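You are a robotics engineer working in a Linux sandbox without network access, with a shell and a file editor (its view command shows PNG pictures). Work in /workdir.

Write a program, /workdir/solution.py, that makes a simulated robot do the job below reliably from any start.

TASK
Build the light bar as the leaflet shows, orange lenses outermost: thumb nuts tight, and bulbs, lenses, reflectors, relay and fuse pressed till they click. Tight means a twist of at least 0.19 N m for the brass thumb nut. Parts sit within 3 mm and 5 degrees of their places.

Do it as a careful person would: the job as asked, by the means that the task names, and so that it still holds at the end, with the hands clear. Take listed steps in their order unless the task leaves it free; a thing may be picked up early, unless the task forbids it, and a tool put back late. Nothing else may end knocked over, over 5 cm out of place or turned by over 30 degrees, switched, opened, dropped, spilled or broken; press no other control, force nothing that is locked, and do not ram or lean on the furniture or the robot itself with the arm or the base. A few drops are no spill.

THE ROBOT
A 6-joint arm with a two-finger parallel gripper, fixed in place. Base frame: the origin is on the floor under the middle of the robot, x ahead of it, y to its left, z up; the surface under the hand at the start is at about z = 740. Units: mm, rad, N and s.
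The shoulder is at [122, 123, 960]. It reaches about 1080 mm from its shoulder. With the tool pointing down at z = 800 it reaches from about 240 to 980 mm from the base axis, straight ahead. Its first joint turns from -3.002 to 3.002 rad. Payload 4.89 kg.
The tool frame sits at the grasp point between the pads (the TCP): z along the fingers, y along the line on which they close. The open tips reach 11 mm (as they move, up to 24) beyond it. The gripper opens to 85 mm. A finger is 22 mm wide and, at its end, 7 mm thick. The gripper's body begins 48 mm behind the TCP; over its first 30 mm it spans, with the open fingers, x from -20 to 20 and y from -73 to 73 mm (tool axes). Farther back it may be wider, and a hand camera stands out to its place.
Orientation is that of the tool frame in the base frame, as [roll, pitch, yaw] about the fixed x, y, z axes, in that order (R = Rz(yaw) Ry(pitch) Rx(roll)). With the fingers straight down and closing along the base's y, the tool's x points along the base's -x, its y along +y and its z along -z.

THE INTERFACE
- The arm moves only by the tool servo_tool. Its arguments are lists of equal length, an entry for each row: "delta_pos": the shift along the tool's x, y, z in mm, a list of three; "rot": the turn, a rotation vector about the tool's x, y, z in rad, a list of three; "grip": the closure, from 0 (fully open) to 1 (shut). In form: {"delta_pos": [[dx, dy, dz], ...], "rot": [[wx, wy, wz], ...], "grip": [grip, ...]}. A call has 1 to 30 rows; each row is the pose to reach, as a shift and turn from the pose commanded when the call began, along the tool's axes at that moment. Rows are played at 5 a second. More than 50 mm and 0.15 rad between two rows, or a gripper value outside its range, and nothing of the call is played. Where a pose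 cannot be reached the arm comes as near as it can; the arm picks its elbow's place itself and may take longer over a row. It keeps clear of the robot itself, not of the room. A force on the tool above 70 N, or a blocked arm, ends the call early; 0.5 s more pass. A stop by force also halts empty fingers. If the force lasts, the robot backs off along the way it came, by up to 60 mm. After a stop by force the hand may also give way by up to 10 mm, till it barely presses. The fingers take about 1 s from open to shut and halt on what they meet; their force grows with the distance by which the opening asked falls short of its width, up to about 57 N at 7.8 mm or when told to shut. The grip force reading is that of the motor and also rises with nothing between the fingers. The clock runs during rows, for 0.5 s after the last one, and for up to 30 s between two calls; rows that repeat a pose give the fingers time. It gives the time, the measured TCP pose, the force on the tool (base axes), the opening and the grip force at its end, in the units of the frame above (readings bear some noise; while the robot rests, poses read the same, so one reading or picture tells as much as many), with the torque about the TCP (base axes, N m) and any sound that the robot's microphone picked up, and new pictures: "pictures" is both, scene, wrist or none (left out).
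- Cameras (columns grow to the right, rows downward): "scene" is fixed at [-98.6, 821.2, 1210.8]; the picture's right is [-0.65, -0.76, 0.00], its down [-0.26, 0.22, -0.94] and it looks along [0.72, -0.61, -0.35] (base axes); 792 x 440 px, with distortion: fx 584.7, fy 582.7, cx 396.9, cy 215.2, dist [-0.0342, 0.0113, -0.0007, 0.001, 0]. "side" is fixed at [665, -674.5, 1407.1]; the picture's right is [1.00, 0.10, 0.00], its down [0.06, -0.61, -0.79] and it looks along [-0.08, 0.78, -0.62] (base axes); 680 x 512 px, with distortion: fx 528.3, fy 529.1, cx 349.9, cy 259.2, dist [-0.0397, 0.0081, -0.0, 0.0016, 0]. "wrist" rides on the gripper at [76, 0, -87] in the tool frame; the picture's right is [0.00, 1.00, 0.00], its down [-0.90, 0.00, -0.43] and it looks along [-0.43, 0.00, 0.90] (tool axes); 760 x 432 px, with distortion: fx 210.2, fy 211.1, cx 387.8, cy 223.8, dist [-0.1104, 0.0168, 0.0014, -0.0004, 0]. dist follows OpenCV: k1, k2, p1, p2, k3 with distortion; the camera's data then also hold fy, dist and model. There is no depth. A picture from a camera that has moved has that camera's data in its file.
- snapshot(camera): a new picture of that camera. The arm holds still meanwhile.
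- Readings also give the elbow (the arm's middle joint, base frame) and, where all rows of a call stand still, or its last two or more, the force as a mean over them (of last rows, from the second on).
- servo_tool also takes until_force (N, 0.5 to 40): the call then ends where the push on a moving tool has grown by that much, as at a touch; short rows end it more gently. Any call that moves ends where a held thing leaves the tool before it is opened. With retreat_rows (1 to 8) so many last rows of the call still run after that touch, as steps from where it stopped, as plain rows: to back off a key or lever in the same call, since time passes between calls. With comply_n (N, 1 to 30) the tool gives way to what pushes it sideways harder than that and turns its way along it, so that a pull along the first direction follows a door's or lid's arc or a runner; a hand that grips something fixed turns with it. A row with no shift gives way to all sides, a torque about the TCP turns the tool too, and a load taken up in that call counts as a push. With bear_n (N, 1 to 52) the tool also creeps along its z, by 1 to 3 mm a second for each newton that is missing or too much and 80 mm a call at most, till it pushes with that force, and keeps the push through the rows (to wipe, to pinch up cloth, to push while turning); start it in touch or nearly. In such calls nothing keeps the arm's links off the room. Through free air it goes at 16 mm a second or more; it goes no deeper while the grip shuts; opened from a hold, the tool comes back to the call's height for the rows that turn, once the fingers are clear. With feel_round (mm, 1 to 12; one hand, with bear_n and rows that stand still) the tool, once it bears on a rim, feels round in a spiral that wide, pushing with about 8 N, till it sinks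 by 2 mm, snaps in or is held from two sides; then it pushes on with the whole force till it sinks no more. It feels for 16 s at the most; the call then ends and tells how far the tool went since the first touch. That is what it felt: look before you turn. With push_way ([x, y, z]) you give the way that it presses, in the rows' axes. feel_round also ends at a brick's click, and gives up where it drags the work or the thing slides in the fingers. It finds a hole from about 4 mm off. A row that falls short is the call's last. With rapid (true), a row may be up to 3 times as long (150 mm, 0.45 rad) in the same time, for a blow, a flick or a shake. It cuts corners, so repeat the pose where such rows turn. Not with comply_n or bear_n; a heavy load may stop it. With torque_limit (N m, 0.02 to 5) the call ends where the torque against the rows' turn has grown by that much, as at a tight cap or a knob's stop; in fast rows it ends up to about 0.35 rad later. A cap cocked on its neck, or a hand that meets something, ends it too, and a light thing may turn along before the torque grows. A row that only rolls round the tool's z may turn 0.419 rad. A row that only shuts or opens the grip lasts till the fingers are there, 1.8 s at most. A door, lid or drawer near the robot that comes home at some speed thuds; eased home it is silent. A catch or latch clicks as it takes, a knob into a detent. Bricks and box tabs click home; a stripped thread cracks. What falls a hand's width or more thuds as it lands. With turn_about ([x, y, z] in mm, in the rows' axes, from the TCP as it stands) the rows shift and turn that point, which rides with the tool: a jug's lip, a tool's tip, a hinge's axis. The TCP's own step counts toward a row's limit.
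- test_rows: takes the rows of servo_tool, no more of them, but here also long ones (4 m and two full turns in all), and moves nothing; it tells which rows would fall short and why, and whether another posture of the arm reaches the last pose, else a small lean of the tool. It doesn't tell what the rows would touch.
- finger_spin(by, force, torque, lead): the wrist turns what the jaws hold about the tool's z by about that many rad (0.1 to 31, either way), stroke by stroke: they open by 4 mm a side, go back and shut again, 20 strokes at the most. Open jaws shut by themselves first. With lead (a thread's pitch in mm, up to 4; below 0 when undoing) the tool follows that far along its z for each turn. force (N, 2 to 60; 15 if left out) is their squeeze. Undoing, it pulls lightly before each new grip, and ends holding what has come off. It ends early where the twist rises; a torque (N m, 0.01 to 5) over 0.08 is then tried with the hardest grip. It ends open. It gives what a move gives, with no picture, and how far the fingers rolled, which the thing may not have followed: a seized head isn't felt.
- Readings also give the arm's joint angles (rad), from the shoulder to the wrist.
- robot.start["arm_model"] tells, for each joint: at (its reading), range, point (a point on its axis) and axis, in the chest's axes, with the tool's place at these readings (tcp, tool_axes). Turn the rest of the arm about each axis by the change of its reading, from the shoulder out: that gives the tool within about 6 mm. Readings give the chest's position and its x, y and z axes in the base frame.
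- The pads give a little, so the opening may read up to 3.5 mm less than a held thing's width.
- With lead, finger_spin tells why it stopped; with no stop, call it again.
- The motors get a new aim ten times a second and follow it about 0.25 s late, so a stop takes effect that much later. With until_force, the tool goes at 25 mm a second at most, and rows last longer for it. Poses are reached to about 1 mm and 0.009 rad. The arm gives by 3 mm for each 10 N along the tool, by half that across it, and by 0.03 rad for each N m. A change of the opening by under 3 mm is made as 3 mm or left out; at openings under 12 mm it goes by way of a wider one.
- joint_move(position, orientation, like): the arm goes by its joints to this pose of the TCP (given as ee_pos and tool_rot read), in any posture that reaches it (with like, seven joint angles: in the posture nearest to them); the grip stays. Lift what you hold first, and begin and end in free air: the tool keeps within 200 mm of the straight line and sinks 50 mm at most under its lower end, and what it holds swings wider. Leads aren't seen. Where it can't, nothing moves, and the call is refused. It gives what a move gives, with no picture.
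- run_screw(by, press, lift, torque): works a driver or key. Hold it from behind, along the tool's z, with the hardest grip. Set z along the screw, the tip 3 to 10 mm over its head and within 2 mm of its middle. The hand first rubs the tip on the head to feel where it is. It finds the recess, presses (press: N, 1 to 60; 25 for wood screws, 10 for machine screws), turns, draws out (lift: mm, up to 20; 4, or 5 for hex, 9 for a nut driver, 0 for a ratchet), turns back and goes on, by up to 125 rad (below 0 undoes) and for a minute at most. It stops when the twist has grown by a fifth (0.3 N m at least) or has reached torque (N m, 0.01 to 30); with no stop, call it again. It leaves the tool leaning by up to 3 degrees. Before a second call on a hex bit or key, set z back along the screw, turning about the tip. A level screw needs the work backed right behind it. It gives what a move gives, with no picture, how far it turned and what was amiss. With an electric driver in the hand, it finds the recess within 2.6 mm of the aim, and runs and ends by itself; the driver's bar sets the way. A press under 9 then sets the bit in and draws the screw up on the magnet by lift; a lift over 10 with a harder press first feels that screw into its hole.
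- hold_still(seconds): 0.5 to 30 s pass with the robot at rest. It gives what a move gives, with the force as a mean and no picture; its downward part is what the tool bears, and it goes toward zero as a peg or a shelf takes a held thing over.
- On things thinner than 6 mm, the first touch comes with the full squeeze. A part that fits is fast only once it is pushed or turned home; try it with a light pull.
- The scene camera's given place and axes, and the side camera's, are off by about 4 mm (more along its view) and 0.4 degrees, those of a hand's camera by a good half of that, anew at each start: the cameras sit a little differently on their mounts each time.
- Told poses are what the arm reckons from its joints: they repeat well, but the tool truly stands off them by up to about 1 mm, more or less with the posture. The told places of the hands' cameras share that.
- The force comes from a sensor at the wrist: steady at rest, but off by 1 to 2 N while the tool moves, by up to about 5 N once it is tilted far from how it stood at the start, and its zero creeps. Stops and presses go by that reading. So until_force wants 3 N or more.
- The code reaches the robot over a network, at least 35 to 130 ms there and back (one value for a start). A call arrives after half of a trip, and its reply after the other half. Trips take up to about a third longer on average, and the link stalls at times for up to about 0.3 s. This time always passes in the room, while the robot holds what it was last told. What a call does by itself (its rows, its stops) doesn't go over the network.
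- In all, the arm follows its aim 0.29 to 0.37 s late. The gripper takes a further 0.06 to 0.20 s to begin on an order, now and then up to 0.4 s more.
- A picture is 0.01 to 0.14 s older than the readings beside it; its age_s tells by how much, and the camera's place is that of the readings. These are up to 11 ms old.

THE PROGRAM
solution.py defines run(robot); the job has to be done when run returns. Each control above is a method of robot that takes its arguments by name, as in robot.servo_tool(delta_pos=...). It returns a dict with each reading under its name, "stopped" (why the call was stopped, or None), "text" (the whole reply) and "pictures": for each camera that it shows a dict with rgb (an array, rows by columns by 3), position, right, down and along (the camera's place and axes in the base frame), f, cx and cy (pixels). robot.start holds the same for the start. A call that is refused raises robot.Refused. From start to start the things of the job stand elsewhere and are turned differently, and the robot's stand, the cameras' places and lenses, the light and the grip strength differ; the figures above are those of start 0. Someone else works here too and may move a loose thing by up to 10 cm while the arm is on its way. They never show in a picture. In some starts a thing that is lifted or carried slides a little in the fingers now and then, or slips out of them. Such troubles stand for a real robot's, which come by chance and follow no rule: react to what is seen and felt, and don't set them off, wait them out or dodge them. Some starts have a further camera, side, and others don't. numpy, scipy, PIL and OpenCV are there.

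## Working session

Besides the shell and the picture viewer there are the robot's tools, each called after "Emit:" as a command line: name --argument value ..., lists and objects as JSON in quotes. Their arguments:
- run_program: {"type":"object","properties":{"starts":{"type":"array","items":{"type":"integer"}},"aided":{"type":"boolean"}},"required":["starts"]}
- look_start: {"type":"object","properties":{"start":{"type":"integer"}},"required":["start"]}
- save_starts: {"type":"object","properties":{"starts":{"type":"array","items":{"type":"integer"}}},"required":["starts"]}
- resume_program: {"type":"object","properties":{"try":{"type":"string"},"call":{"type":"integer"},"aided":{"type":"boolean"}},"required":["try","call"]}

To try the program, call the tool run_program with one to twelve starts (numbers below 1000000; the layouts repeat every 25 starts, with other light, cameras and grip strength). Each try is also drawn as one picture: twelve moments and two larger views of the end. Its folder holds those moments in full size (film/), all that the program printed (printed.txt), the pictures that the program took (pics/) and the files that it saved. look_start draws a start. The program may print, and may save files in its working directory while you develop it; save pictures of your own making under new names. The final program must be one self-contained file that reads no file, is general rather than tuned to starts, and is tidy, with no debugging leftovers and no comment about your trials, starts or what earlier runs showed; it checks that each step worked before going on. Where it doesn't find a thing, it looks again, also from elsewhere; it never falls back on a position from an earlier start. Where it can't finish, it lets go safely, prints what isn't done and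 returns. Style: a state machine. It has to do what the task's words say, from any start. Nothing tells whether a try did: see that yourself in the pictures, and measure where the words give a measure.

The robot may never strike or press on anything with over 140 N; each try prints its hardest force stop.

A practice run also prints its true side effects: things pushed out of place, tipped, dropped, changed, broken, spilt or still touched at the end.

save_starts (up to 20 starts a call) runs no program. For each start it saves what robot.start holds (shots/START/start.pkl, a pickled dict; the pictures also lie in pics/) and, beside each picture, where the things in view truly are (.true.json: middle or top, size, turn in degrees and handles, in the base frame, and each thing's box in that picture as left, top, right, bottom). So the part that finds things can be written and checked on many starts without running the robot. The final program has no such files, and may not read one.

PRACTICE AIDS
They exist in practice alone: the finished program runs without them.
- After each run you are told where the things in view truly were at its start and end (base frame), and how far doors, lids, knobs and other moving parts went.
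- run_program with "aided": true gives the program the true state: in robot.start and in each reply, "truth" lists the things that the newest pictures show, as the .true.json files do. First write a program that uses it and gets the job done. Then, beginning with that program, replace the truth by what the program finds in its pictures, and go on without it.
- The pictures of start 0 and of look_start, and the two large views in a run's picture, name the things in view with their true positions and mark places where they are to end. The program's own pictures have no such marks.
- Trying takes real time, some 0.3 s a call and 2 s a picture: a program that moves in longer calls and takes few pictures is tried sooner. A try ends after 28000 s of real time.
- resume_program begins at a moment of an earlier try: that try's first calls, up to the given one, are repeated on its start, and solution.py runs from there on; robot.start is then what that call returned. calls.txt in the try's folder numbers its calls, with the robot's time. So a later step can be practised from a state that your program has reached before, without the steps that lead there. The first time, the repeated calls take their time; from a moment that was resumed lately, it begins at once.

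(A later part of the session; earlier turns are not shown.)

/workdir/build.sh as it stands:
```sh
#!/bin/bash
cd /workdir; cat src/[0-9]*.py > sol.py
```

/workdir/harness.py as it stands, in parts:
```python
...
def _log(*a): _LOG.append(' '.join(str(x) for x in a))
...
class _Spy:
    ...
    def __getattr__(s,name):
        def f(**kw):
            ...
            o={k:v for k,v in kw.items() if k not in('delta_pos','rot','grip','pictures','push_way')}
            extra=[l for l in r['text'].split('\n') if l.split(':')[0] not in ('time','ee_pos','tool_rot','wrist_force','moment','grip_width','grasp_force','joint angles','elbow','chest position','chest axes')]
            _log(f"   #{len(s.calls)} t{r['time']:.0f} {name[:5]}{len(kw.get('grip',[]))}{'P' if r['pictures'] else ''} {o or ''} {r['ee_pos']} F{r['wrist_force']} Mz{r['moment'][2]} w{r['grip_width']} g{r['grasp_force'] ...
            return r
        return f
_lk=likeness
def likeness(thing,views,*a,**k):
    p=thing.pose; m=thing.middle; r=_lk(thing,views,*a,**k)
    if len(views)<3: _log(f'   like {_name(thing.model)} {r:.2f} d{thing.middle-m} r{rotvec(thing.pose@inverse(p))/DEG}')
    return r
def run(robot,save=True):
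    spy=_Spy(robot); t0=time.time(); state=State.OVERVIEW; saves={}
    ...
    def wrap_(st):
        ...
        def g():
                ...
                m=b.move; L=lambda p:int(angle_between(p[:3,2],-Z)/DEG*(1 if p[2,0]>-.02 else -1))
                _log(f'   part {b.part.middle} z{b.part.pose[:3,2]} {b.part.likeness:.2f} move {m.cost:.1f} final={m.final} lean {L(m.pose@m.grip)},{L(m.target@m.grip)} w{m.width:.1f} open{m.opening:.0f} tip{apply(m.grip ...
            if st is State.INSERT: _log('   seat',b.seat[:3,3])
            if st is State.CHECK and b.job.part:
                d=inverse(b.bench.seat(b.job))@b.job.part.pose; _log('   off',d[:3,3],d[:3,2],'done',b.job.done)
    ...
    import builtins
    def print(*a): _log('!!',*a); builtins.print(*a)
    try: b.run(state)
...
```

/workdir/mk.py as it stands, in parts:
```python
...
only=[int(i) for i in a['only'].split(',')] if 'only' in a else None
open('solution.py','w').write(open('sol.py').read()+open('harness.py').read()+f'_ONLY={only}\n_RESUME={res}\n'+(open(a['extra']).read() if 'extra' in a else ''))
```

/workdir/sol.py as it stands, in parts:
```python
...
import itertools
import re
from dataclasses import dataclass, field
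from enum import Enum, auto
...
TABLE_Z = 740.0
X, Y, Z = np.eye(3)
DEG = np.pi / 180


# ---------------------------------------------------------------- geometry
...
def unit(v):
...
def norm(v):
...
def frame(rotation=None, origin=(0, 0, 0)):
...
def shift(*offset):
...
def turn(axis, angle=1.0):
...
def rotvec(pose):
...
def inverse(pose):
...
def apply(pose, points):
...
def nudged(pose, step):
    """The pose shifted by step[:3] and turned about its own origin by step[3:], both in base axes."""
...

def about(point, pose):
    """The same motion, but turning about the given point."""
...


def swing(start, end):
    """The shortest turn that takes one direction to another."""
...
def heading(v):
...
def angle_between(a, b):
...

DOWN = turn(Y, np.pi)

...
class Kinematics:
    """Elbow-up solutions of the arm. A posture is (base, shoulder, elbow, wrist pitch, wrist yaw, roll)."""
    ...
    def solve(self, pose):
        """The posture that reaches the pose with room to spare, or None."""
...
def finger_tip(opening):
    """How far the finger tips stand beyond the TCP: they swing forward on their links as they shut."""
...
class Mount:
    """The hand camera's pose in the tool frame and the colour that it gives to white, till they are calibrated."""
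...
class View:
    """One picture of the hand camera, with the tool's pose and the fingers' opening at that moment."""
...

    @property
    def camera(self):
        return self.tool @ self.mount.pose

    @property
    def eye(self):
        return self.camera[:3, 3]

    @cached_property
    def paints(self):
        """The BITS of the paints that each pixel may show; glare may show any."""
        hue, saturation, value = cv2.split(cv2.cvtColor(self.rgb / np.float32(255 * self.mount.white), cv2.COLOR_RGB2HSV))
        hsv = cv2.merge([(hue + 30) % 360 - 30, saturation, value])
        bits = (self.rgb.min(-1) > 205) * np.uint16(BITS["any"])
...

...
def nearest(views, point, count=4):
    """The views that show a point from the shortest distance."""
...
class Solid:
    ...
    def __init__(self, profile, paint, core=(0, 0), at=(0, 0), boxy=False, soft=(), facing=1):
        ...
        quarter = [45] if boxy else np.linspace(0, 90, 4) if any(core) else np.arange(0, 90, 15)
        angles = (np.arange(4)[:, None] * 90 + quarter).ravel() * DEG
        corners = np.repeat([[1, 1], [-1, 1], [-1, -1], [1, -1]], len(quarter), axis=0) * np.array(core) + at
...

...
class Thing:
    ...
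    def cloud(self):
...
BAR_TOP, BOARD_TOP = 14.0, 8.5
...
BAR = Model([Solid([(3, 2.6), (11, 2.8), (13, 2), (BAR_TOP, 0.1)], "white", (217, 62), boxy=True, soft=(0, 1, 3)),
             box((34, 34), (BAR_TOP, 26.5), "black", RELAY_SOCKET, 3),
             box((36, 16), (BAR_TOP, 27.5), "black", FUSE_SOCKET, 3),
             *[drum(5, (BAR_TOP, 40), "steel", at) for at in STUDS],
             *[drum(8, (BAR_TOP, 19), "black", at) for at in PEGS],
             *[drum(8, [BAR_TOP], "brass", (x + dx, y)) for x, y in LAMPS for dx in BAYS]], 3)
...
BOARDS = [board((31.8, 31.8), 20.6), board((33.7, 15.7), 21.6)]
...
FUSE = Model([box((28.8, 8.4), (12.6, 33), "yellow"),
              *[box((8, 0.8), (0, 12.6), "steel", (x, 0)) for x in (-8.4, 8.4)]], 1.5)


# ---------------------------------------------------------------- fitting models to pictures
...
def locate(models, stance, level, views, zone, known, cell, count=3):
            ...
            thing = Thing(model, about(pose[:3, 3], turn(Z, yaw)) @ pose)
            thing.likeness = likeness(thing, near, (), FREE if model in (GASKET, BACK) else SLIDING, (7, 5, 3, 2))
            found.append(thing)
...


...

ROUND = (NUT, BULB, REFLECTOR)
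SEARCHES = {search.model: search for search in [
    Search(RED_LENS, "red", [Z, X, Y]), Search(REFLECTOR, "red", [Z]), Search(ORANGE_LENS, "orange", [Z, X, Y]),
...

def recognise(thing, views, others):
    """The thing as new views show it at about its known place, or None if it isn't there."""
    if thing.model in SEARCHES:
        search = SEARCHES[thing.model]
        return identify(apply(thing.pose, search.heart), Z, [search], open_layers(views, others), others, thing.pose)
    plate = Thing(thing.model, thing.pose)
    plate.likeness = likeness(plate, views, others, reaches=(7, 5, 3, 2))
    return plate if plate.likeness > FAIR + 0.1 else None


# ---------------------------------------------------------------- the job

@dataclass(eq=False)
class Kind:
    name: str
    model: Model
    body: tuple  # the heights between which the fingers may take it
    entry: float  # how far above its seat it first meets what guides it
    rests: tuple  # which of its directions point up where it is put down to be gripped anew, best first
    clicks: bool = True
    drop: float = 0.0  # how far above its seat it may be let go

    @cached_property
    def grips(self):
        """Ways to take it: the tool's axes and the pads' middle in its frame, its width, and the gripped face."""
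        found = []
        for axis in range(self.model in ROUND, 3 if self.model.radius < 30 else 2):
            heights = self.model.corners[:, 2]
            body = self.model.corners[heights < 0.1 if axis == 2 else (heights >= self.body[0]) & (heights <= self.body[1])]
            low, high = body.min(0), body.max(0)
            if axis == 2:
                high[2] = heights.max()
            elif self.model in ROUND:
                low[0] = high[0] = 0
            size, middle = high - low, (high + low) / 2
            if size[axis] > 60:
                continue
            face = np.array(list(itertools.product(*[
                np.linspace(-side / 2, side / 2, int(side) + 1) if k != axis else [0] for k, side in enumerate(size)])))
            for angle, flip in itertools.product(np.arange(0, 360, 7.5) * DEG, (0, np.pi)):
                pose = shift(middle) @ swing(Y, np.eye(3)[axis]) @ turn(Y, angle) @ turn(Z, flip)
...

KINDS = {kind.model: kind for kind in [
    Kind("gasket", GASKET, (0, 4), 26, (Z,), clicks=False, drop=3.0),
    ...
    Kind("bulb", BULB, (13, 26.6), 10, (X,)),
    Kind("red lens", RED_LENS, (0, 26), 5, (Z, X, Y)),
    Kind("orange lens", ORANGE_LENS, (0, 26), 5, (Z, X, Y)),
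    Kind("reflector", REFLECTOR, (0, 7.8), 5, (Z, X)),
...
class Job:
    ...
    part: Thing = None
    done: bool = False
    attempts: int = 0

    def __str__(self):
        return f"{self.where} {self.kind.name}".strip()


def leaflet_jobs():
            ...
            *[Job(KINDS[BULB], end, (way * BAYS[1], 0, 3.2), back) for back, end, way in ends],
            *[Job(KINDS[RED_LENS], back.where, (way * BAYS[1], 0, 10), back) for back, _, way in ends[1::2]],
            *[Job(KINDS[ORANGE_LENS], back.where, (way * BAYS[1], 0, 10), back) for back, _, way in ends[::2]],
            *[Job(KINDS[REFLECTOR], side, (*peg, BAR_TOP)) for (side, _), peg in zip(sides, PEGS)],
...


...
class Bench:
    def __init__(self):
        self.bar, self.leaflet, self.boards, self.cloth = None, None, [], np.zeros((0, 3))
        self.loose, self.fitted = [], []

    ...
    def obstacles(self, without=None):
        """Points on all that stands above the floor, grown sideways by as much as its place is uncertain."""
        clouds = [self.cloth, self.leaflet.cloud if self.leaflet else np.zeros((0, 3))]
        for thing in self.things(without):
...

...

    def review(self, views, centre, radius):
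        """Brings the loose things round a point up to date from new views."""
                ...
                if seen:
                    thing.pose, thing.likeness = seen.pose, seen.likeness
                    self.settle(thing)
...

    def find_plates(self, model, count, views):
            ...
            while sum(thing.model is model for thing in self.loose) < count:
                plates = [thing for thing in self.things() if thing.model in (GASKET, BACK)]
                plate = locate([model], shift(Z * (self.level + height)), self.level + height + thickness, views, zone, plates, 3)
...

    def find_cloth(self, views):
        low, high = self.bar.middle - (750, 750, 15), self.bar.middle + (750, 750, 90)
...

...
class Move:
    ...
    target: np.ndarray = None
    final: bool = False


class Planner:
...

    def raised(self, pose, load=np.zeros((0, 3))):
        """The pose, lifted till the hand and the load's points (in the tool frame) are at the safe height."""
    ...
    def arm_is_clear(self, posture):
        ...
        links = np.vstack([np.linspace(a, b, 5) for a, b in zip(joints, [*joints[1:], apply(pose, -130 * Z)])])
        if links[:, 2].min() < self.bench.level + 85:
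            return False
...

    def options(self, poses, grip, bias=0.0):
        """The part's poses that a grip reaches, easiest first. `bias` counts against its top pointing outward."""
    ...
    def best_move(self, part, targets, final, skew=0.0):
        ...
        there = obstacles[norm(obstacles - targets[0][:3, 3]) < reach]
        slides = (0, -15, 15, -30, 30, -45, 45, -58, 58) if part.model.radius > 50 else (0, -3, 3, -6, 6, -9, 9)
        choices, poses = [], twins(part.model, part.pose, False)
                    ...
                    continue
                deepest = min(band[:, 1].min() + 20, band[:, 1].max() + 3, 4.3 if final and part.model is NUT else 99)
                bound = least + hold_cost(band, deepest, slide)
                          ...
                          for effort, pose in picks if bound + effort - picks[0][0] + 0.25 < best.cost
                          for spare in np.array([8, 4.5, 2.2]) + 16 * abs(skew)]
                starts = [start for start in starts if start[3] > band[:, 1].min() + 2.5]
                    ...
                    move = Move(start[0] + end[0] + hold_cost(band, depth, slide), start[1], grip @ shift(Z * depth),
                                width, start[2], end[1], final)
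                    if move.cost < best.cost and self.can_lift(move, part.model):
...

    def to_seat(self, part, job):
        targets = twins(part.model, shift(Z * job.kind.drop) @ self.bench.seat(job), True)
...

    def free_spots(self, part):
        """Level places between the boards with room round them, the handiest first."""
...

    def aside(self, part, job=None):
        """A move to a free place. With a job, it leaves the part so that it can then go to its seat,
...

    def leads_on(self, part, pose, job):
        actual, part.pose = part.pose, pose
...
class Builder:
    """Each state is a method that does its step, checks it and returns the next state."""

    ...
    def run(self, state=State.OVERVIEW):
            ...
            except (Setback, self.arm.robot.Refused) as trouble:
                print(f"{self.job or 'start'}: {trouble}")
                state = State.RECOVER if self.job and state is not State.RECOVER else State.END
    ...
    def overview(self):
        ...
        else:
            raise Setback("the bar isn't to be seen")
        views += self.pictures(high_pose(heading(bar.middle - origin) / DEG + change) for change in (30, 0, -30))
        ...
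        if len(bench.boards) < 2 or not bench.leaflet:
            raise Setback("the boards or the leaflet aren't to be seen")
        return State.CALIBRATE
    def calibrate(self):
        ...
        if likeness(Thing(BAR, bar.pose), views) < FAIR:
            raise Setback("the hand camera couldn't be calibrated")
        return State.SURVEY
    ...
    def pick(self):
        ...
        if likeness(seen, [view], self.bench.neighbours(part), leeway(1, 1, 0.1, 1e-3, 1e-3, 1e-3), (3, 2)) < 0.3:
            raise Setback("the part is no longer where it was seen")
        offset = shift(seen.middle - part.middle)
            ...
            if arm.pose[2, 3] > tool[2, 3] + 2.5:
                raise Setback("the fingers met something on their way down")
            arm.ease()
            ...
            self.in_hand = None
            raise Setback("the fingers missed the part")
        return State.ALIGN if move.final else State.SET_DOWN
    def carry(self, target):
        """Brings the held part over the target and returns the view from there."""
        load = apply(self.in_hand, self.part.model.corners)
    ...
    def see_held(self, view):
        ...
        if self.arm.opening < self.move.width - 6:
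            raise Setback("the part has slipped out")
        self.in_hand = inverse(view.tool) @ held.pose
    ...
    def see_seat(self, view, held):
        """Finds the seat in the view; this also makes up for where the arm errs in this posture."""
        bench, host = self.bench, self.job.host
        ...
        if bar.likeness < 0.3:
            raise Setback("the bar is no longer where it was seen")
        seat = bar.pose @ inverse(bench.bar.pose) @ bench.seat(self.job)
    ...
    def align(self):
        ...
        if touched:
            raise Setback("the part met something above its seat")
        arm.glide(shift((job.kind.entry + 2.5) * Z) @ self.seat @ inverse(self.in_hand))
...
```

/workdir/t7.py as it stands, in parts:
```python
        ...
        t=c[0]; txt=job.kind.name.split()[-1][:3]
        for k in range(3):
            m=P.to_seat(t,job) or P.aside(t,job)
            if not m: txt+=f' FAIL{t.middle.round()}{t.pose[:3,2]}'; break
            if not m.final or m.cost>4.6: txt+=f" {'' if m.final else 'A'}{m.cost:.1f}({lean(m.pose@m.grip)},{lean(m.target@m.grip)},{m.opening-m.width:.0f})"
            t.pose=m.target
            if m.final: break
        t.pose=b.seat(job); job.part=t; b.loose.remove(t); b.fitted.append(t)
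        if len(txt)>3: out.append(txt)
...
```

View /workdir/v/o.png

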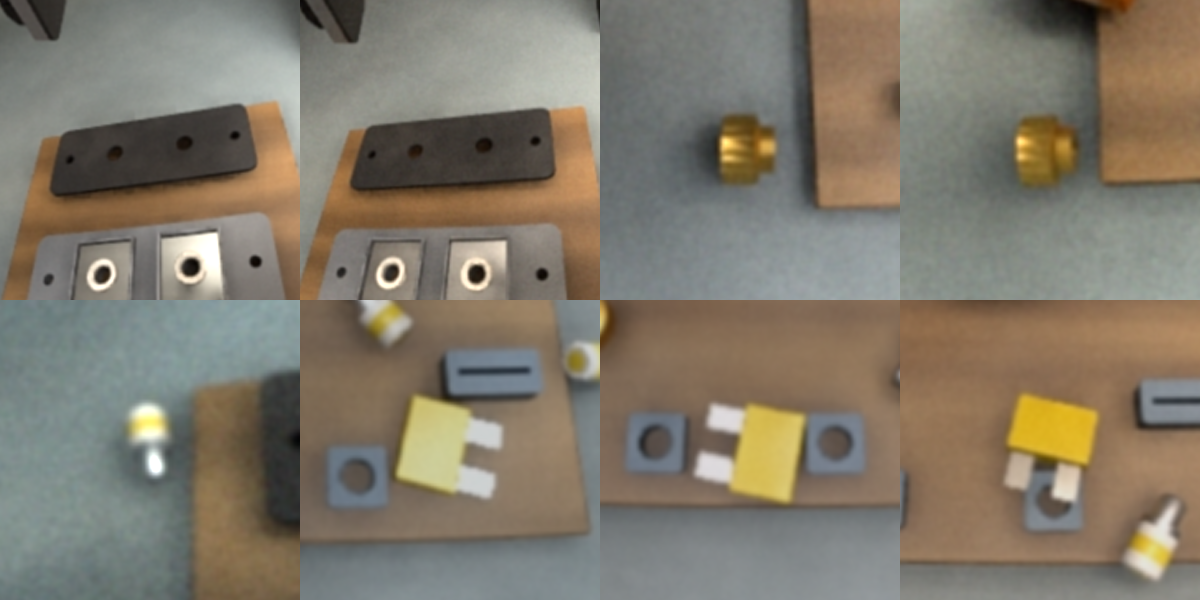

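```bash
cd /workdir && cat > src/70_arm.py <<'E'
# ---------------------------------------------------------------- moving the arm

class Setback(Exception):
    """A step didn't go as planned."""


class Arm:
    FULL_OPENING = 85.3
    SLACK = np.repeat([0.6, 0.006], 3)  # how far the tool may rest from the commanded pose
    GIVE = 0.35  # mm per N

    def __init__(self, robot, planner):
        self.robot, self.planner, self.mount = robot, planner, Mount()
        self.clicked = False
        self.note(robot.start)
        self.aim, self.asked_opening, self.tare = self.pose, self.opening, self.force

    def note(self, reply):
        self.reply, self.stopped = reply, reply.get("stopped")
        self.pose = frame(Rotation.from_euler("xyz", reply["tool_rot"]).as_matrix(), reply["ee_pos"])
        self.posture = np.delete(reply["joint angles"], 2)
        self.opening, self.force, self.twist = reply["grip_width"], np.array(reply["wrist_force"]), reply["moment"][2]
        self.clicked |= any(sound in str(reply.get("heard")) for sound in ("snap", "click"))

    @property
    def push(self):
        """How hard the hand presses down."""
        return self.force[2] - self.tare[2]

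    def view(self):
        return View(self.reply["pictures"]["wrist"], self.pose[:3, 3], self.opening, self.mount)

    def play(self, poses, look=False, **options):
        """Goes through the poses, one a row, till it is stopped; `look` takes a picture at the end.
        Rows count from the commanded pose, which isn't told: `aim` keeps track of it."""
        grip = float(np.clip(1 - self.asked_opening / self.FULL_OPENING, 0, 1))
        for first in range(0, len(poses), 30):
            batch, shifts, turns = poses[first:first + 30], [], [np.zeros(3)]
            for row in inverse(self.aim) @ np.array(batch):
                short = rotvec(row)
                turns.append(min(short, short - 2 * np.pi * unit(short), key=lambda way: norm(way - turns[-1])))
                shifts.append(row[:3, 3].tolist())
            picture = "wrist" if look and first + 30 >= len(poses) else "none"
            self.note(self.robot.servo_tool(delta_pos=shifts, rot=np.array(turns[1:]).tolist(),
                                            grip=[grip] * len(batch), pictures=picture, **options))
            gap = step_between(batch[-1], self.pose)
            self.aim = nudged(batch[-1], gap - 0.85 * np.clip(gap, -self.SLACK, self.SLACK))
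            if self.stopped:
                break

    def line(self, *poses, step=46.0):
        rows = [self.aim]
        for pose in poses:
            start, count = rows[-1], rows_between(rows[-1], pose, step)
            rows += [nudged(start, step_between(start, pose) * (k + 1) / count) for k in range(count)]
        return rows[1:]

    def glide(self, *poses, step=46.0, look=False):
        """Moves in straight lines through free air."""
        self.play(self.line(*poses, step=step) + [poses[-1]] * look, look)
        if self.stopped:
            raise Setback(self.stopped.split(";")[0])
        self.tare = self.force
        return self.view() if look else None

    def rise(self, load=NOTHING):
        above = self.planner.raised(self.aim, load)
        if above[2, 3] > self.aim[2, 3] + 3:
            self.glide(above, step=20)

    def travel(self, pose, opening, load=NOTHING, look=False):
        """Rises to the safe height and goes to the pose; nearer to the base if the leaflet is in the way."""
        kinematics = self.planner.kinematics
        self.rise(load)
        self.asked_opening = opening
        drawn_in = [shift(kinematics.origin + 450 * self.planner.outward(end[:3, 3])) @ frame(end[:3, :3])
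                    for end in (self.pose, pose)]
        for stops in ([pose], [*drawn_in, pose], [*map(upright, drawn_in), pose]):
            postures = [self.posture] + [kinematics.solve(stop) for stop in stops]
            if all(posture is not None for posture in postures):
                legs = [self.planner.path(a, b, load) for a, b in zip(postures, postures[1:])]
                if all(legs):
                    return self.glide(*[row for leg in legs for row in leg[1:]], look=look)
        raise Setback("the arm has no clear way")

    def feel(self, pose, force=5.0, step=5.0, look=False):
        """Moves slowly in a straight line, and tells whether it touched something on the way."""
        self.play(self.line(pose, step=step), look, until_force=force)
        return bool(self.stopped)

    def bear(self, force, poses, **options):
        """Presses straight down while it goes through the poses."""
        self.play(poses, bear_n=force, push_way=(-self.aim[2, :3]).tolist(), **options)

    def press(self, force, seconds):
        """Presses straight down, and gives way to the sideways force that the last push has built up."""
        relief = np.clip(0.5 * self.GIVE * (self.force - self.tare), -2, 2) * [1, 1, 0]
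        self.bear(force, [shift(relief * (self.push > 10)) @ self.aim] * round(5 * seconds))

    def ease(self):
        """Takes the push off, by as much as the arm has given under it."""
        for _ in range(4):
            if self.push > 3:
                self.play([shift(Z * self.GIVE * self.push) @ self.aim])

    def open_to(self, opening):
        self.asked_opening = opening
        self.play([self.aim])

    def rolls(self, angle, step=0.41):
        """Rows that turn the last joint to the given reading."""
        change = angle - self.posture[5]
        return [self.aim @ turn(Z, roll) for roll in np.linspace(0, change, int(abs(change) / step) + 2)[1:]]


E
cat > src/80_build.py <<'E'
# ---------------------------------------------------------------- the state machine

class State(Enum):
    OVERVIEW = auto()
    CALIBRATE = auto()
    SURVEY = auto()
    CHOOSE = auto()
    INSPECT = auto()
    PICK = auto()
    SET_DOWN = auto()
    ALIGN = auto()
    INSERT = auto()
    PRESS = auto()
    RUN_DOWN = auto()
    TIGHTEN = auto()
    CHECK = auto()
    RECOVER = auto()
    FIND_BAR = auto()
    FINISH = auto()
    END = auto()


class Builder:
    """Each state is a method that does its step, checks it and returns the next state."""

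    ATTEMPTS = 14  # for each part; also the most setbacks in a row
    STROKE = 2.8  # how far the wrist rolls to either side to turn a nut
    TWIST, LEAST_TWIST = 0.3, 0.24  # N m

    def __init__(self, robot):
        self.bench, self.jobs = Bench(), leaflet_jobs()
        self.planner = Planner(Kinematics(robot.start), self.bench)
        self.arm = Arm(robot, self.planner)
        self.job = self.part = self.move = self.seat = None
        self.in_hand = None  # the held part's pose in the tool frame
        self.fast = self.bar_in_doubt = False
        self.surveys = self.setbacks = 0

    def run(self, state=State.OVERVIEW):
        while state is not State.END:
            try:
                state = getattr(self, state.name.lower())()
            except (Setback, self.arm.robot.Refused) as trouble:
                print(f"{self.job or 'start'}: {trouble}")
                self.setbacks += 1
                hopeful = self.setbacks < self.ATTEMPTS
                state = State.END if state is State.FINISH else State.RECOVER if hopeful else State.FINISH
        left = [str(job) for job in self.jobs if not job.done]
        print("Not done: " + ", ".join(left) if left else "The light bar is built.")

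    # ---- looking round

    def pictures(self, poses):
        return [self.arm.travel(pose, Arm.FULL_OPENING, look=True) for pose in poses if pose is not None]

    def overview(self):
        """Finds the bar, the boards and the leaflet from high up."""
        bench, origin = self.bench, self.planner.kinematics.origin
        bench.bar, bench.boards = None, []

        def high_pose(azimuth):
            return shift(origin) @ turn(Z, azimuth * DEG) @ shift(620 + 30 * (self.setbacks % 3), 0, 160) @ DOWN

        def find(models, stance, level, centre, half):
            thing = locate(models, shift(Z * TABLE_Z) @ stance, TABLE_Z + level, views,
                           centre + np.outer((-half, half), X + Y), bench.things(), 5)
            return thing if thing and thing.likeness > 0.3 else None

        views = []
        for azimuth in (15, 60, -30, 105, -75):
            views += self.pictures([high_pose(azimuth)])
            bar = find([BAR], np.eye(4), BAR_TOP - 1, self.arm.pose[:3, 3], 400)
            if bar and bar.likeness > 0.6:
                break
        else:
            raise Setback("the bar isn't to be seen")
        views += self.pictures(high_pose(heading(bar.middle - origin) / DEG + change) for change in (30, 0, -30))
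        bench.bar = find([BAR], np.eye(4), BAR_TOP - 1, bar.middle, 40) or bar
        calibrate(self.arm.mount, bench.bar, views)
        balance(self.arm.mount, bench.bar, views)
        for _ in BOARDS:
            bench.boards += filter(None, [find(BOARDS[:1], np.eye(4), BOARD_TOP, bar.middle, 450)])
        behind = bar.middle + 250 * self.planner.outward(bar.middle)
        bench.leaflet = find([LEAFLET], LEAFLET_STANCE, 0, behind, 220)
        if len(bench.boards) < 2 or not bench.leaflet:
            raise Setback("the boards or the leaflet aren't to be seen")
        return State.CALIBRATE

    def calibrate(self):
        """Looks at the bar from all sides to learn its exact place and that of the camera on the hand."""
        bar, poses = self.bench.bar, []
        way = self.planner.outward(bar.middle)
        for yaw, height, lean in ((-2.3, 100, 0 * X), (-1.4, 90, X), (-0.5, 170, 0 * X), (0, 70, -Y), (0, 70, 0 * X),
                                  (1.0, 90, -X), (2.0, 120, 0 * X)):
            choices = (self.planner.raised(shift(bar.middle - back * way + height * Z) @ turn(Z, heading(way))
                                           @ turn(lean, 0.45) @ turn(Z, yaw) @ DOWN) for back in (25, 60, 100))
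            poses.append(next((pose for pose in choices if self.planner.effort(pose) < np.inf), None))
        views = self.pictures(poses)
        calibrate(self.arm.mount, bar, views)
        balance(self.arm.mount, bar, views)
        if min(likeness(Thing(BAR, bar.pose), [view], (), SLIDING, (2,)) for view in views) < FAIR:
            self.arm.mount.pose = Mount.STATED
            raise Setback("the hand camera couldn't be calibrated")
        return State.SURVEY

    def survey(self):
        """Looks the bench over for loose parts; after the first time farther out, and from other places."""
        bench = self.bench
        middle = np.mean([board.middle for board in bench.boards], axis=0)
        way = unit(np.cross(bench.boards[0].middle - bench.boards[1].middle, Z))
        way *= np.sign(way @ self.planner.outward(middle))
        if self.surveys:
            change = 30 * (-1) ** self.surveys
            lanes = {along + change: np.array([-270, -150, -30, 90]) - change for along in range(600, -601, -120)}
        else:
            lanes = {along: (80, -40, -160) if abs(along) > 300 else (-20, -160)
                     for along in (480, 350, 220, 75, -75, -220, -350, -480)}
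        eyes = [middle + ahead * way + along * np.cross(Z, way) + 190 * Z
                for k, (along, lane) in enumerate(lanes.items(), 1) for ahead in lane[::(-1) ** k]]
        views = self.pictures(self.planner.viewpoint(eye, way, 0) for eye in eyes)
        self.surveys += 1
        bench.review(views, middle, np.inf)
        for model in PLATES:
            bench.find_plates(model, sum(job.kind.model is model and not job.done for job in self.jobs), views)
        bench.find_cloth(views)
        bench.refit_boards(views)
        return State.CHOOSE

    def find_bar(self):
        """Finds the bar anew, with what is fitted to it."""
        bench = self.bench
        views = self.pictures(self.planner.close_ups(bench.bar.middle, 210))
        known = Thing(BAR, bench.bar.pose)
        known.likeness = likeness(known, views, (), SLIDING)
        found = locate([BAR], shift(Z * bench.level), bench.level + BAR_TOP - 1, views,
                       known.middle + np.outer((-130, 130), X + Y), (), 5)
        bar = found if found and found.likeness > known.likeness else known
        if bar.likeness < 0.3:
            raise Setback("the bar isn't to be seen")
        bench.move_bar(bar.pose @ turn(Z, np.pi * (bar.pose[:3, 0] @ known.pose[:3, 0] < 0)))
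        self.bar_in_doubt = False
        return State.CHOOSE

    # ---- fetching a part

    def choose(self):
        self.job = job = next((job for job in self.jobs if not job.done), None)
        if not job or job.attempts >= self.ATTEMPTS:
            return State.FINISH
        if self.bar_in_doubt:
            return State.FIND_BAR
        job.attempts += 1
        parts = [thing for thing in self.bench.loose if thing.model is job.kind.model]
        if not parts:
            job.attempts += 2
            return State.SURVEY
        if self.part not in parts:
            self.part = min(parts, key=lambda part: norm(part.middle - self.bench.seat(job)[:3, 3]))
        return State.INSPECT

    def inspect(self):
        """Takes a close look at the part and what lies round it, and plans the next move."""
        part, centre = self.part, self.part.middle
        swivel = (0.5, 0, -0.5)[self.job.attempts % 3]
        views = self.pictures(self.planner.close_ups(centre, 90 + 0.7 * part.model.radius, swivel))
        self.bench.review(views, centre, 40)
        if part not in self.bench.loose and part.model in PLATES:
            self.bench.find_plates(part.model, 1 + sum(thing.model is part.model for thing in self.bench.loose), views)
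        if part not in self.bench.loose or part.model is not self.job.kind.model or norm(part.middle - centre) > 25:
            return State.CHOOSE
        self.part, self.move = self.planner.next_move(part, self.job)
        if not self.move:
            raise Setback("no grip reaches the part")
        return State.PICK

    def pick(self):
        arm, part, move = self.arm, self.part, self.move
        tool = move.pose @ move.grip
        view = arm.travel(self.planner.raised(tool), move.opening, look=True)
        seen = Thing(part.model, part.pose)
        if likeness(seen, [view], self.bench.neighbours(part), leeway(1, 1, 0.1, 1e-3, 1e-3, 1e-3), (3, 2)) < 0.3:
            raise Setback("the part is no longer where it was seen")
        offset = shift(seen.middle - part.middle)
        if arm.feel(offset @ tool):
            if arm.pose[2, 3] > tool[2, 3] + 2.5:
                raise Setback("the fingers met something on their way down")
            arm.play([shift(Z) @ arm.aim])
        in_hand = inverse(arm.pose) @ offset @ move.pose
        arm.open_to(0)
        if not -4 < arm.opening - move.width < 2 + 25 * abs(move.skew):
            arm.open_to(move.opening)
            raise Setback("the fingers missed the part")
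        self.in_hand = shift(Y * (inverse(move.grip) - in_hand)[1, 3]) @ in_hand
        if not move.final:
            return State.SET_DOWN
        self.seat = shift(-self.job.kind.drop * Z) @ move.target
        if self.job.kind.is_started(part.pose, self.seat):
            self.seat[:2, 3] = seen.pose[:2, 3]
            return State.INSERT
        return State.ALIGN

    def holds_part(self):
        return self.arm.opening > max(self.move.width - 6, 2)

    def carry(self, target):
        """Brings the held part over the target and returns the view from there."""
        arm, load = self.arm, apply(self.in_hand, self.part.model.corners)
        if apply(arm.pose, load)[:, 2].min() < self.bench.level + 42:
            arm.feel(shift(14 * Z) @ arm.aim, force=40)
        if not self.holds_part():
            raise Setback("the part has slipped out")
        return arm.travel(self.planner.raised(target @ self.move.grip, load), 0, load, look=True)

    def see_held(self, view):
        if not self.holds_part():
            raise Setback("the part has slipped out")
        held = find_in_hand(self.part.model, self.in_hand, self.move.skew, view)
        self.in_hand = inverse(view.tool) @ held.pose
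        return held

    def let_go(self):
        self.part.pose, self.in_hand = self.arm.pose @ self.in_hand, None
        self.arm.open_to(self.move.width + Planner.RELEASE)

    def set_down(self):
        arm, move = self.arm, self.move
        self.see_held(self.carry(move.target))
        tool = move.target @ inverse(self.in_hand)
        if self.planner.effort(tool) == np.inf:
            tool = move.target @ move.grip
        if not arm.feel(shift(3 * Z) @ tool):
            arm.feel(shift(-1.5 * Z) @ tool, force=3, step=1)
        elif arm.pose[2, 3] > tool[2, 3] + 6 and move.target is not move.pose:
            raise Setback("something lies where the part was to be put down")
        self.let_go()
        return State.CHOOSE

    # ---- fitting it

    def see_seat(self, view, held):
        """Finds the seat in the view; this also makes up for where the arm errs in this posture."""
        bench, host = self.bench, self.job.host
        bar = Thing(BAR, bench.bar.pose)
        if likeness(bar, [view], [held, *bench.fitted], leeway(2, 2, 0.02, 1e-5, 1e-5, 0.005), (5, 4, 3, 2)) < 0.35:
            raise Setback("the bar is no longer where it was seen")
        bench.move_bar(shift(Z * (bench.level - bar.pose[2, 3])) @ bar.pose)
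        if host:
            others = [held, *[thing for thing in bench.fitted if thing is not host.part]]
            likeness(host.part, [view], others, leeway(1, 1, 0.01, 1e-5, 1e-5, 0.005), (3, 2))
        seat = bench.seat(self.job)
        self.seat = min(twins(held.model, seat, True), key=lambda twin: angle_between(twin[:3, 0], held.pose[:3, 0]))
        if held.model in ROUND:
            self.seat[:3, :3] = (swing(held.pose[:3, 2], Z) @ held.pose)[:3, :3]

    def over_seat(self, height):
        return shift(height * Z) @ self.seat @ inverse(self.in_hand)

    def height(self):
        return (self.arm.pose @ self.in_hand)[2, 3] - self.seat[2, 3]

    def align(self):
        """Lines the part up just over its seat, by pictures that show both."""
        arm, kind = self.arm, self.job.kind
        view = self.carry(self.move.target)
        held = self.see_held(view)
        self.bar_in_doubt = True
        self.see_seat(view, held)
        if not self.planner.admits(self.over_seat(kind.drop + 2), self.move.width, self.part):
            raise Setback("the part has slid too far in the fingers")
        if arm.feel(self.over_seat(kind.entry + 5), look=True):
            raise Setback("the part met something above its seat")
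        view = arm.view()
        self.see_seat(view, self.see_held(view))
        arm.glide(self.over_seat(kind.entry + 2.5))
        return State.INSERT

    def insert(self):
        """Lowers the part into what guides it; if it lands on the rim, the hand feels round for the way in."""
        arm, kind = self.arm, self.job.kind
        arm.clicked = self.fast = False

        def goes_in():
            arm.feel(shift(Z * (kind.drop - 1 - self.height())) @ arm.aim, force=4, step=2)
            if kind.clicks and not arm.clicked:
                arm.press(25, 1.2)
            return arm.clicked or self.height() < kind.caught

        if not goes_in():
            arm.ease()
            arm.bear(8, [arm.aim] * 5, feel_round=3)
            if not goes_in() and not kind.clicks:
                raise Setback("the part doesn't go onto its seat")
        return State.RUN_DOWN if kind.model is NUT else State.PRESS

    def press(self):
        """Presses harder, and then with a slight rocking, till the part clicks or, if it is a plate, lies flat."""
        arm, kind = self.arm, self.job.kind

        def is_home():
            return arm.clicked if kind.clicks else self.height() < kind.drop + 1.5

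        forces = (40, 52) if kind.clicks else (8,)
        for force in forces:
            if not is_home():
                arm.press(force, 1.4)
        if not is_home():
            foot, angles = (arm.pose @ self.in_hand)[:3, 3], np.linspace(0, 4 * np.pi, 20)
            rocking = [about(foot, turn(np.cos(angle) * X + np.sin(angle) * Y, 0.03)) @ arm.aim for angle in angles]
            arm.bear(forces[-1], rocking + [arm.aim] * 2, look=True)
            self.see_held(arm.view())
        self.fast = is_home()
        if not self.fast and self.height() > kind.caught:
            raise Setback("the part doesn't go into its seat")
        return State.CHECK

    def regrip_nut(self, roll, opening):
        """Lets the nut go, turns back to the given roll, squarely over the stud, and takes it again."""
        arm = self.arm
        nut = arm.pose @ self.in_hand
        arm.open_to(self.move.width + 10)
        tool = upright(arm.aim)
        tool[:3, 3] = self.seat[:3, 3] + Z * (max(self.height(), 0) + NUT_HOLD + finger_tip(self.move.width))
        if norm(step_between(arm.aim, tool) / Arm.SLACK) > 1:
            arm.glide(tool)
        arm.play(arm.rolls(roll))
        arm.open_to(opening)
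        self.in_hand = inverse(arm.pose) @ nut

    def run_down(self):
        """Spins the nut down its thread with a light grip, which can't overtighten it."""
        arm, light = self.arm, self.move.width - 4.5
        if norm(self.in_hand[:2, 3]) < 1 and self.in_hand[2, 2] < -0.999:
            arm.bear(3, arm.rolls(self.STROKE), torque_limit=0.12)
        for _ in range(9):
            self.regrip_nut(-self.STROKE, light)
            arm.bear(2, arm.rolls(self.STROKE), torque_limit=0.12)
            if "torque" in str(arm.stopped) and self.height() < 2.5:
                break
        return State.TIGHTEN if self.height() < 2.5 else State.CHECK

    def tighten(self):
        """Turns the nut slowly up to the twist, then measures what it takes to turn it any further."""
        arm = self.arm
        for _ in range(6):
            self.regrip_nut(min(arm.posture[5], 0), 0)
            arm.play(arm.rolls(self.STROKE, 0.03), torque_limit=self.TWIST)
            if arm.stopped:
                arm.play([arm.aim @ turn(Z, 0.03), arm.aim @ turn(Z, 0.045)])
                self.fast = arm.twist > self.LEAST_TWIST
            if self.fast:
                break
        return State.CHECK

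    def check(self):
        """Lets the part go, and sees whether it sits in its place."""
        arm, bench, job, part = self.arm, self.bench, self.job, self.part
        self.let_go()
        view = arm.glide(self.planner.raised(shift(35 * Z) @ arm.aim), step=20, look=True)
        if not self.fast:
            raise Setback("the part isn't fast yet")
        part.pose = self.seat
        if not bench.shows_in_place(part, [view]):
            views = self.pictures(self.planner.close_ups(part.middle, 100 + 0.7 * part.model.radius))
            if not bench.shows_in_place(part, views):
                raise Setback("the part isn't in its place")
        bench.loose.remove(part)
        bench.fitted.append(part)
        job.part, self.bar_in_doubt, self.setbacks = part, False, 0
        return State.CHOOSE

    # ---- when a step fails

    def recover(self):
        """Frees the hand: a held part goes back to where it lay, and a lost one is sought below where it was lost."""
        arm, move = self.arm, self.move
        if not self.surveys:
            return State.OVERVIEW
        arm.ease()
        if self.in_hand is None:
            return State.CHOOSE
        if not self.holds_part():
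            self.let_go()
            self.bench.drop(self.part)
        elif move.final and self.job.kind.is_started(arm.pose @ self.in_hand, self.bench.seat(self.job)):
            self.let_go()
        elif move.target is not move.pose:
            move.target, move.final = move.pose, False
            return State.SET_DOWN
        else:
            self.put_down_here()
        return State.CHOOSE

    def put_down_here(self):
        lowest = apply(self.arm.pose @ self.in_hand, self.part.model.corners)[:, 2].min()
        self.arm.feel(shift(Z * (self.bench.level - lowest)) @ self.arm.aim)
        self.let_go()

    def finish(self):
        if self.in_hand is not None:
            self.put_down_here()
        self.arm.rise()
        way = self.planner.outward(self.arm.pose[:3, 3])
        rest = shift(self.planner.kinematics.origin + 480 * way + 30 * Z) @ turn(Z, heading(way)) @ DOWN
        self.arm.travel(rest, Arm.FULL_OPENING)
        return State.END


def run(robot):
    Builder(robot).run()
E
cat > ed.py <<'E'
def sub(f,*pairs):
    import glob
    f=glob.glob(f'src/{f}*.py')[0] if f[0].isdigit() else f
    s=open(f).read()
    for a,b in zip(pairs[::2],pairs[1::2]):
        assert s.count(a)==1,(f,s.count(a),a)
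        s=s.replace(a,b)
    open(f,'w').write(s)
def between(f,a,b,new):
    import glob
    f=glob.glob(f'src/{f}*.py')[0] if f[0].isdigit() else f
    s=open(f).read(); assert s.count(a)==1,(f,a); i=s.index(a); j=s.index(b,i+1) if b else len(s)
    open(f,'w').write(s[:i]+new+s[j:])
E
python - <<'E'
from ed import *
sub('00','import re\n','','from dataclasses import dataclass, field','from dataclasses import dataclass',
'DEG = np.pi / 180\n','DEG = np.pi / 180\nNOTHING = np.zeros((0, 3))\n',
'def about(point','''def step_between(pose, other):
    """The step that nudges one pose to the other."""
    return np.append(other[:3, 3] - pose[:3, 3], rotvec(other @ inverse(pose)))


def about(point''',
'DOWN = turn(Y','''def upright(tool):
    """The tool's pose with the fingers swung straight down."""
    return about(tool[:3, 3], swing(tool[:3, 2], -Z)) @ tool


DOWN = turn(Y''')
sub('35','''(x, 0)) for x in (-8.4, 8.4)]], 1.5)
''','''(x, 0)) for x in (-8.4, 8.4)]], 1.5)
PLATES, ROUND = (GASKET, BACK), (NUT, BULB, REFLECTOR)
''')
sub('45','model in (GASKET, BACK)','model in PLATES')
sub('50','ROUND = (NUT, BULB, REFLECTOR)\n','')
between('50','def recognise(',None,'''def recognise(thing, views, others):
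    """The thing as new views show it at about its known place, or None if it isn't there.
    A poor match may turn out to be another part of like colour."""
    if thing.model in PLATES:
        plate = Thing(thing.model, thing.pose)
        plate.likeness = likeness(plate, views, others, reaches=(7, 5, 3, 2))
        return plate if plate.likeness > FAIR + 0.1 else None
    search, layers = SEARCHES[thing.model], open_layers(views, others)
    heart = apply(thing.pose, search.heart)
    seen = identify(heart, Z, [search], layers, others, thing.pose)
    if seen and seen.likeness < GOOD:
        bits = next(bits for bits in BLOBS if bits & search.bit)
        rivals = [other for other in SEARCHES.values() if other.bit & bits and other is not search]
        return identify(heart, Z, [search, *rivals], layers, others, seen.pose) if rivals else seen
    return seen


def find_in_hand(model, in_hand, skew, view):
    """A held part as the view shows it. The fingers leave it free only to slide and turn between them,
    unless they took it with a skew, some of which may be left."""
    play = 0.003 + abs(skew) / 2
    stiffness = leeway(0.5, 0.2 + 20 * abs(skew), 0.5, play, 0.03, play, axes=view.tool[:3, :3])
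    pads, expected = apply(view.tool, Z * (finger_tip(view.opening) - 6)), view.tool @ in_hand
    across = view.tool[:3, 1]
    down = unit(across * across[2] - Z)

    def fitted(change, reaches):
        thing = Thing(model, change @ expected)
        thing.likeness = likeness(thing, [view], (), stiffness, reaches)
        return thing

    changes = [about(pads, turn(Z, -share * skew)) for share in (0.3, 0.6, 1) if skew]
    changes += [shift(fall * down + side * np.cross(across, down)) @ about(pads, turn(across, tilt / model.radius))
                for fall, side in ((0, 0), (4, 0), (8, 0), (-4, 0), (2, 4), (2, -4)) for tilt in (0, -4, 4)]
    held = fitted(np.eye(4), (3, 2, 2))
    slid = max((fitted(change, (6, 4, 2)) for change in changes), key=lambda thing: thing.likeness)
    slid = fitted(slid.pose @ inverse(expected), (3, 2, 2))
    return slid if slid.likeness > 1.15 * held.likeness + 0.08 else held


''')
sub('55','''    @cached_property
    def grips''','''    @property
    def caught(self):
        """Below this height above its seat, it has surely found its way in."""
        return 0.8 * self.entry - 0.4

    def is_started(self, pose, seat):
        """Whether it stands in what guides it, so that it only has to be pushed or turned home."""
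        offset = pose[:3, 3] - seat[:3, 3]
        in_line = self.model in ROUND or abs(pose[:3, 0] @ seat[:3, 0]) > np.cos(4 * DEG)
        return in_line and norm(offset[:2]) < 2.5 and offset[2] < self.caught and pose[2, 2] > np.cos(10 * DEG)

    @cached_property
    def grips''',
'RED_LENS, (0, 26), 5,','RED_LENS, (0, 26), 4,','ORANGE_LENS, (0, 26), 5,','ORANGE_LENS, (0, 26), 4,',
'''    done: bool = False
    attempts: int = 0
''','''    attempts: int = 0

    @property
    def done(self):
        return self.part is not None
''','0, 10), back) for back, _, way in ends[1::2]','0, 10.8), back) for back, _, way in ends[1::2]','0, 10), back) for back, _, way in ends[::2]','0, 10.8), back) for back, _, way in ends[::2]',
'KINDS = {kind','NUT_HOLD = 7.5  # how far above the underside of a nut the finger tips stay, to clear the rims of the lamp back\nKINDS = {kind')
sub('60','None, None, [], np.zeros((0, 3))','None, None, [], NOTHING','if self.leaflet else np.zeros((0, 3))','if self.leaflet else NOTHING',
'thing.pose, thing.likeness = seen.pose, seen.likeness','thing.model, thing.pose, thing.likeness = seen.model, seen.pose, seen.likeness',
'thing.model in (GASKET, BACK)','thing.model in PLATES',
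'    def review(','''    def drop(self, thing):
        """Takes it that a thing has fallen straight down."""
        thing.pose = shift(Z * (self.floor(thing.middle[None])[0] - thing.cloud[:, 2].min())) @ thing.pose

    def shows_in_place(self, thing, views):
        """Whether the views show the thing where it is taken to be."""
        seen = Thing(thing.model, thing.pose)
        seen.likeness = likeness(seen, views, self.neighbours(thing), leeway(1, 1, 0.3, 0.01, 0.01, 0.02))
        near = norm(seen.middle - thing.middle) < 2.8 and alike(thing.model, seen.pose, thing.pose, 5 * DEG)
        return near and seen.likeness > 0.3

    def review(''',
'    def find_cloth(','''    def refit_boards(self, views):
        """Finds which board is which, and which way round it lies."""
        for k, board in enumerate(self.boards):
            board.pose[2, 3], near = self.level, nearest(views, board.middle, 6)
            choices = [Thing(model, board.pose @ turn(Z, yaw)) for model in BOARDS for yaw in (0, np.pi)]
            self.boards[k] = max(choices, key=lambda choice: likeness(choice, near, self.loose, SLIDING, (7, 5, 3, 2)))

    def find_cloth(''')
sub('65','load=np.zeros((0, 3))','load=NOTHING','    final: bool = False\n','    final: bool = False\n    skew: float = 0.0\n',
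'links[:, 2].min() < self.bench.level + 85','links[:, 2].min() < self.bench.level + 62 or joints[:, 2].min() < self.bench.level + 85',
'(0, -3, 3, -6, 6, -9, 9)','(0, -3, 3, -6, 6, -9, 9, -13, 13)',
'4.3 if final and part.model is NUT else 99','centred[2, 3] - NUT_HOLD if final and part.model is NUT else np.inf',
'for spare in np.array([8, 4.5, 2.2]) + 16 * abs(skew)]','for spare in np.array([8, 4.5, 2.2]) + (16 + abs(slide)) * abs(skew) if width + 2 * spare < 85]',
'width, start[2], end[1], final)','width, start[2], end[1], final, skew)',
'    def options(','''    def admits(self, tool, width, part):
        """Whether the hand can stand at this pose with the part in its fingers."""
        return self.effort(tool) < np.inf and self.room(tool, width, self.bench.obstacles(part)) > -1

    def options(''')
between('65','    def to_seat(','    def free_spots','''    def to_seat(self, part, job, skew=0.0):
        targets = twins(part.model, shift(Z * job.kind.drop) @ self.bench.seat(job), True)
        return self.best_move(part, targets, True, skew)

    def next_move(self, part, job):
        """The thing to move and how: the part to its seat if one grip will do, else to a handier place,
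        else a neighbour out of its way."""
        for skew in np.array([0, 5, -5, 9, -9, 15, -15, 22, -22]) * DEG:
            move = self.to_seat(part, job, skew) if not skew or part.model in PLATES else None
            move = move or self.aside(part, job, skew)
            if move:
                return part, move
        for other in sorted(self.bench.neighbours(part), key=lambda other: norm(other.middle - part.middle)):
            move = self.aside(other) if other in self.bench.loose else None
            if move:
                return other, move
        return part, None

''')
between('65','    def aside(','    def leads_on','''    def aside(self, part, job=None, skew=0.0):
        """A move to a free place. With a job, it leaves the part so that it can then go to its seat,
        or failing that, a step nearer to that."""
        halfway = None
        for spot in self.free_spots(part):
            for up in KINDS[part.model].rests:
                lying = swing(up, Z) @ shift(-part.model.middle)
                lying[2, 3] -= apply(lying, part.model.corners)[:, 2].min()
                targets = [shift(spot) @ turn(Z, yaw * DEG) @ lying @ turn(Z, spin)
                           for yaw in range(0, 360, 20) for spin in (0, np.pi)[:1 + (up[2] == 0)]]
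                for _ in range(4):
                    move = self.best_move(part, targets, False, skew) if targets else None
                    if not move:
                        break
                    if not job or self.leads_on(part, move.target, job):
                        return move
                    halfway = halfway or move
                    targets = [target for target in targets if not alike(part.model, target, move.target, 30 * DEG)]
            if halfway:
                break
        return halfway

''')
between('harness.py','            if st is State.CHECK and','            return r\n        setattr','')
sub('harness.py',"'chest position','chest axes')]","'chest position','chest axes','mean force',\"joints allow a turn about the tool's z of\",'truth') and not l.startswith('stopped')]",
"r['stopped'] or '','|'.join(extra)[:330]","(r['stopped'] or '')[:60],'|'.join(extra)[:120]",
"    if len(views)<3: _log(","    if len(views)<3 and not _Q or len(a)>1 and len(views)==3 and thing.model in KINDS: _log(",
"def run(robot,save=True):","""_Q=[]; _fh=find_in_hand
def find_in_hand(model,in_hand,skew,view):
    _Q.append(1); t=_fh(model,in_hand,skew,view); _Q.pop(); n=inverse(view.tool)@t.pose
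    _log(f'   held {t.likeness:.2f} d{apply(n,model.middle)-apply(in_hand,model.middle)} r{rotvec(n@inverse(in_hand))/DEG} at{t.middle}'); return t
def run(robot,save=True):""",
"    def print(*a): _log('!!',*a); builtins.print(*a)","    def print(*a): _log('!!',*a); builtins.print(len(spy.calls),*a)",
"lean {L(m.pose","skew {m.skew/DEG:.0f} lean {L(m.pose")
s=open('t7.py').read().replace("m=P.to_seat(t,job) or P.aside(t,job)","o,m=P.next_move(t,job)").replace("range(3)","range(4)").replace("t.pose=m.target","o.pose=m.target; txt+=('*' if o is not t else '')+(f's{m.skew/DEG:.0f}' if m.skew else '')").replace("m.cost>4.6","m.cost>6 or m.skew").replace("job.part=t;","txt+='' if m and m.final else ' NOFINAL'; job.part=t;")
open('t7.py','w').write(s)
E
./build.sh; export OMP_NUM_THREADS=1; (python t7.py 1 4 10 12 > v/a.txt 2>&1 & python t7.py 14 16 22 21 > v/b.txt 2>&1; wait); cat v/a.txt v/b.txt
```

```text
1 gas FAIL[927. 580. 759.][-0. -0.  1.] NOFINAL; nut A6.0(51,-37,16) A4.2(-45,45,16); nut A4.5(-47,45,16); bul 7.0(-47,52,4); bul A2.4(0,0,16) 7.6(-38,52,16); bul A2.4(10,0,16) 7.6(-38,52,16); bul 7.4(34,-52,4) 34s
4 gas FAIL[929. 584. 759.][ 0.   -0.01  1.  ] NOFINAL; bul 7.8(38,-52,16); bul A2.8(1,0,9) 7.6(38,-52,16); bul 7.2(52,-38,4); bul A2.4(1,0,16) 7.5(-38,52,16) 19s
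10 gas A4.0(-30,-30,16)* FAIL[867. 674. 759.][ 0.   -0.01  1.  ] NOFINAL; nut A3.0(-17,-15,16); bul 7.0(59,-30,16); none; fus 9.1(-47,45,4) 11s
12 bul A2.4(5,0,16) 7.5(-38,52,16); bul A2.5(1,0,16) 7.6(-38,52,16); bul A2.7(6,7,16) 7.4(-38,52,16); bul 6.1(44,-38,16); fus A4.6(0,0,16) 24s
14 gas 6.1(45,45,16); nut A6.0(52,-37,16) A4.2(-45,45,16); nut A2.0(2,0,16) A4.2(-45,45,16); bul A3.8(-38,8,16) 7.6(-38,52,16); bul A2.7(-9,-8,16) 7.6(38,-52,16); bul A4.2(-15,15,16) 7.6(-38,52,16); bul A2.4(1,0,16) 7.5(-38,52,16); fus 6.8(51,-52,9) 52s
16 gas 7.1(53,52,28)s-22; nut A3.1(19,23,16) A4.2(-45,45,16); bul A2.9(2,0,9) 7.5(-38,52,16); bul A3.2(1,15,16) 7.6(38,-52,16); bul A2.4(2,0,16) 7.5(-38,52,16); bul A3.3(1,15,9) 7.5(-38,52,16); rel A1.7(2,0,16) 31s
22 nut A3.4(-23,-30,16); bul 6.2(26,-60,16); bul A2.4(2,0,16) 7.5(-38,52,16); bul A4.4(-8,22,16) 7.5(-38,52,16); bul A4.3(53,-8,28)s-15 7.5(-38,52,16); fus A3.0(0,0,16) 6.3(-45,45,16) 39s
21 nut A6.2(52,-38,16) A4.2(-45,45,16); nut A8.1(-42,52,16); bul A2.9(8,7,16) 7.5(-38,52,16); bul A2.4(0,0,16) 7.6(38,-52,16); bul 6.3(48,-38,16); bul A2.3(1,0,16) 7.5(-38,52,16); len A3.4(-46,45,16) 31s
```

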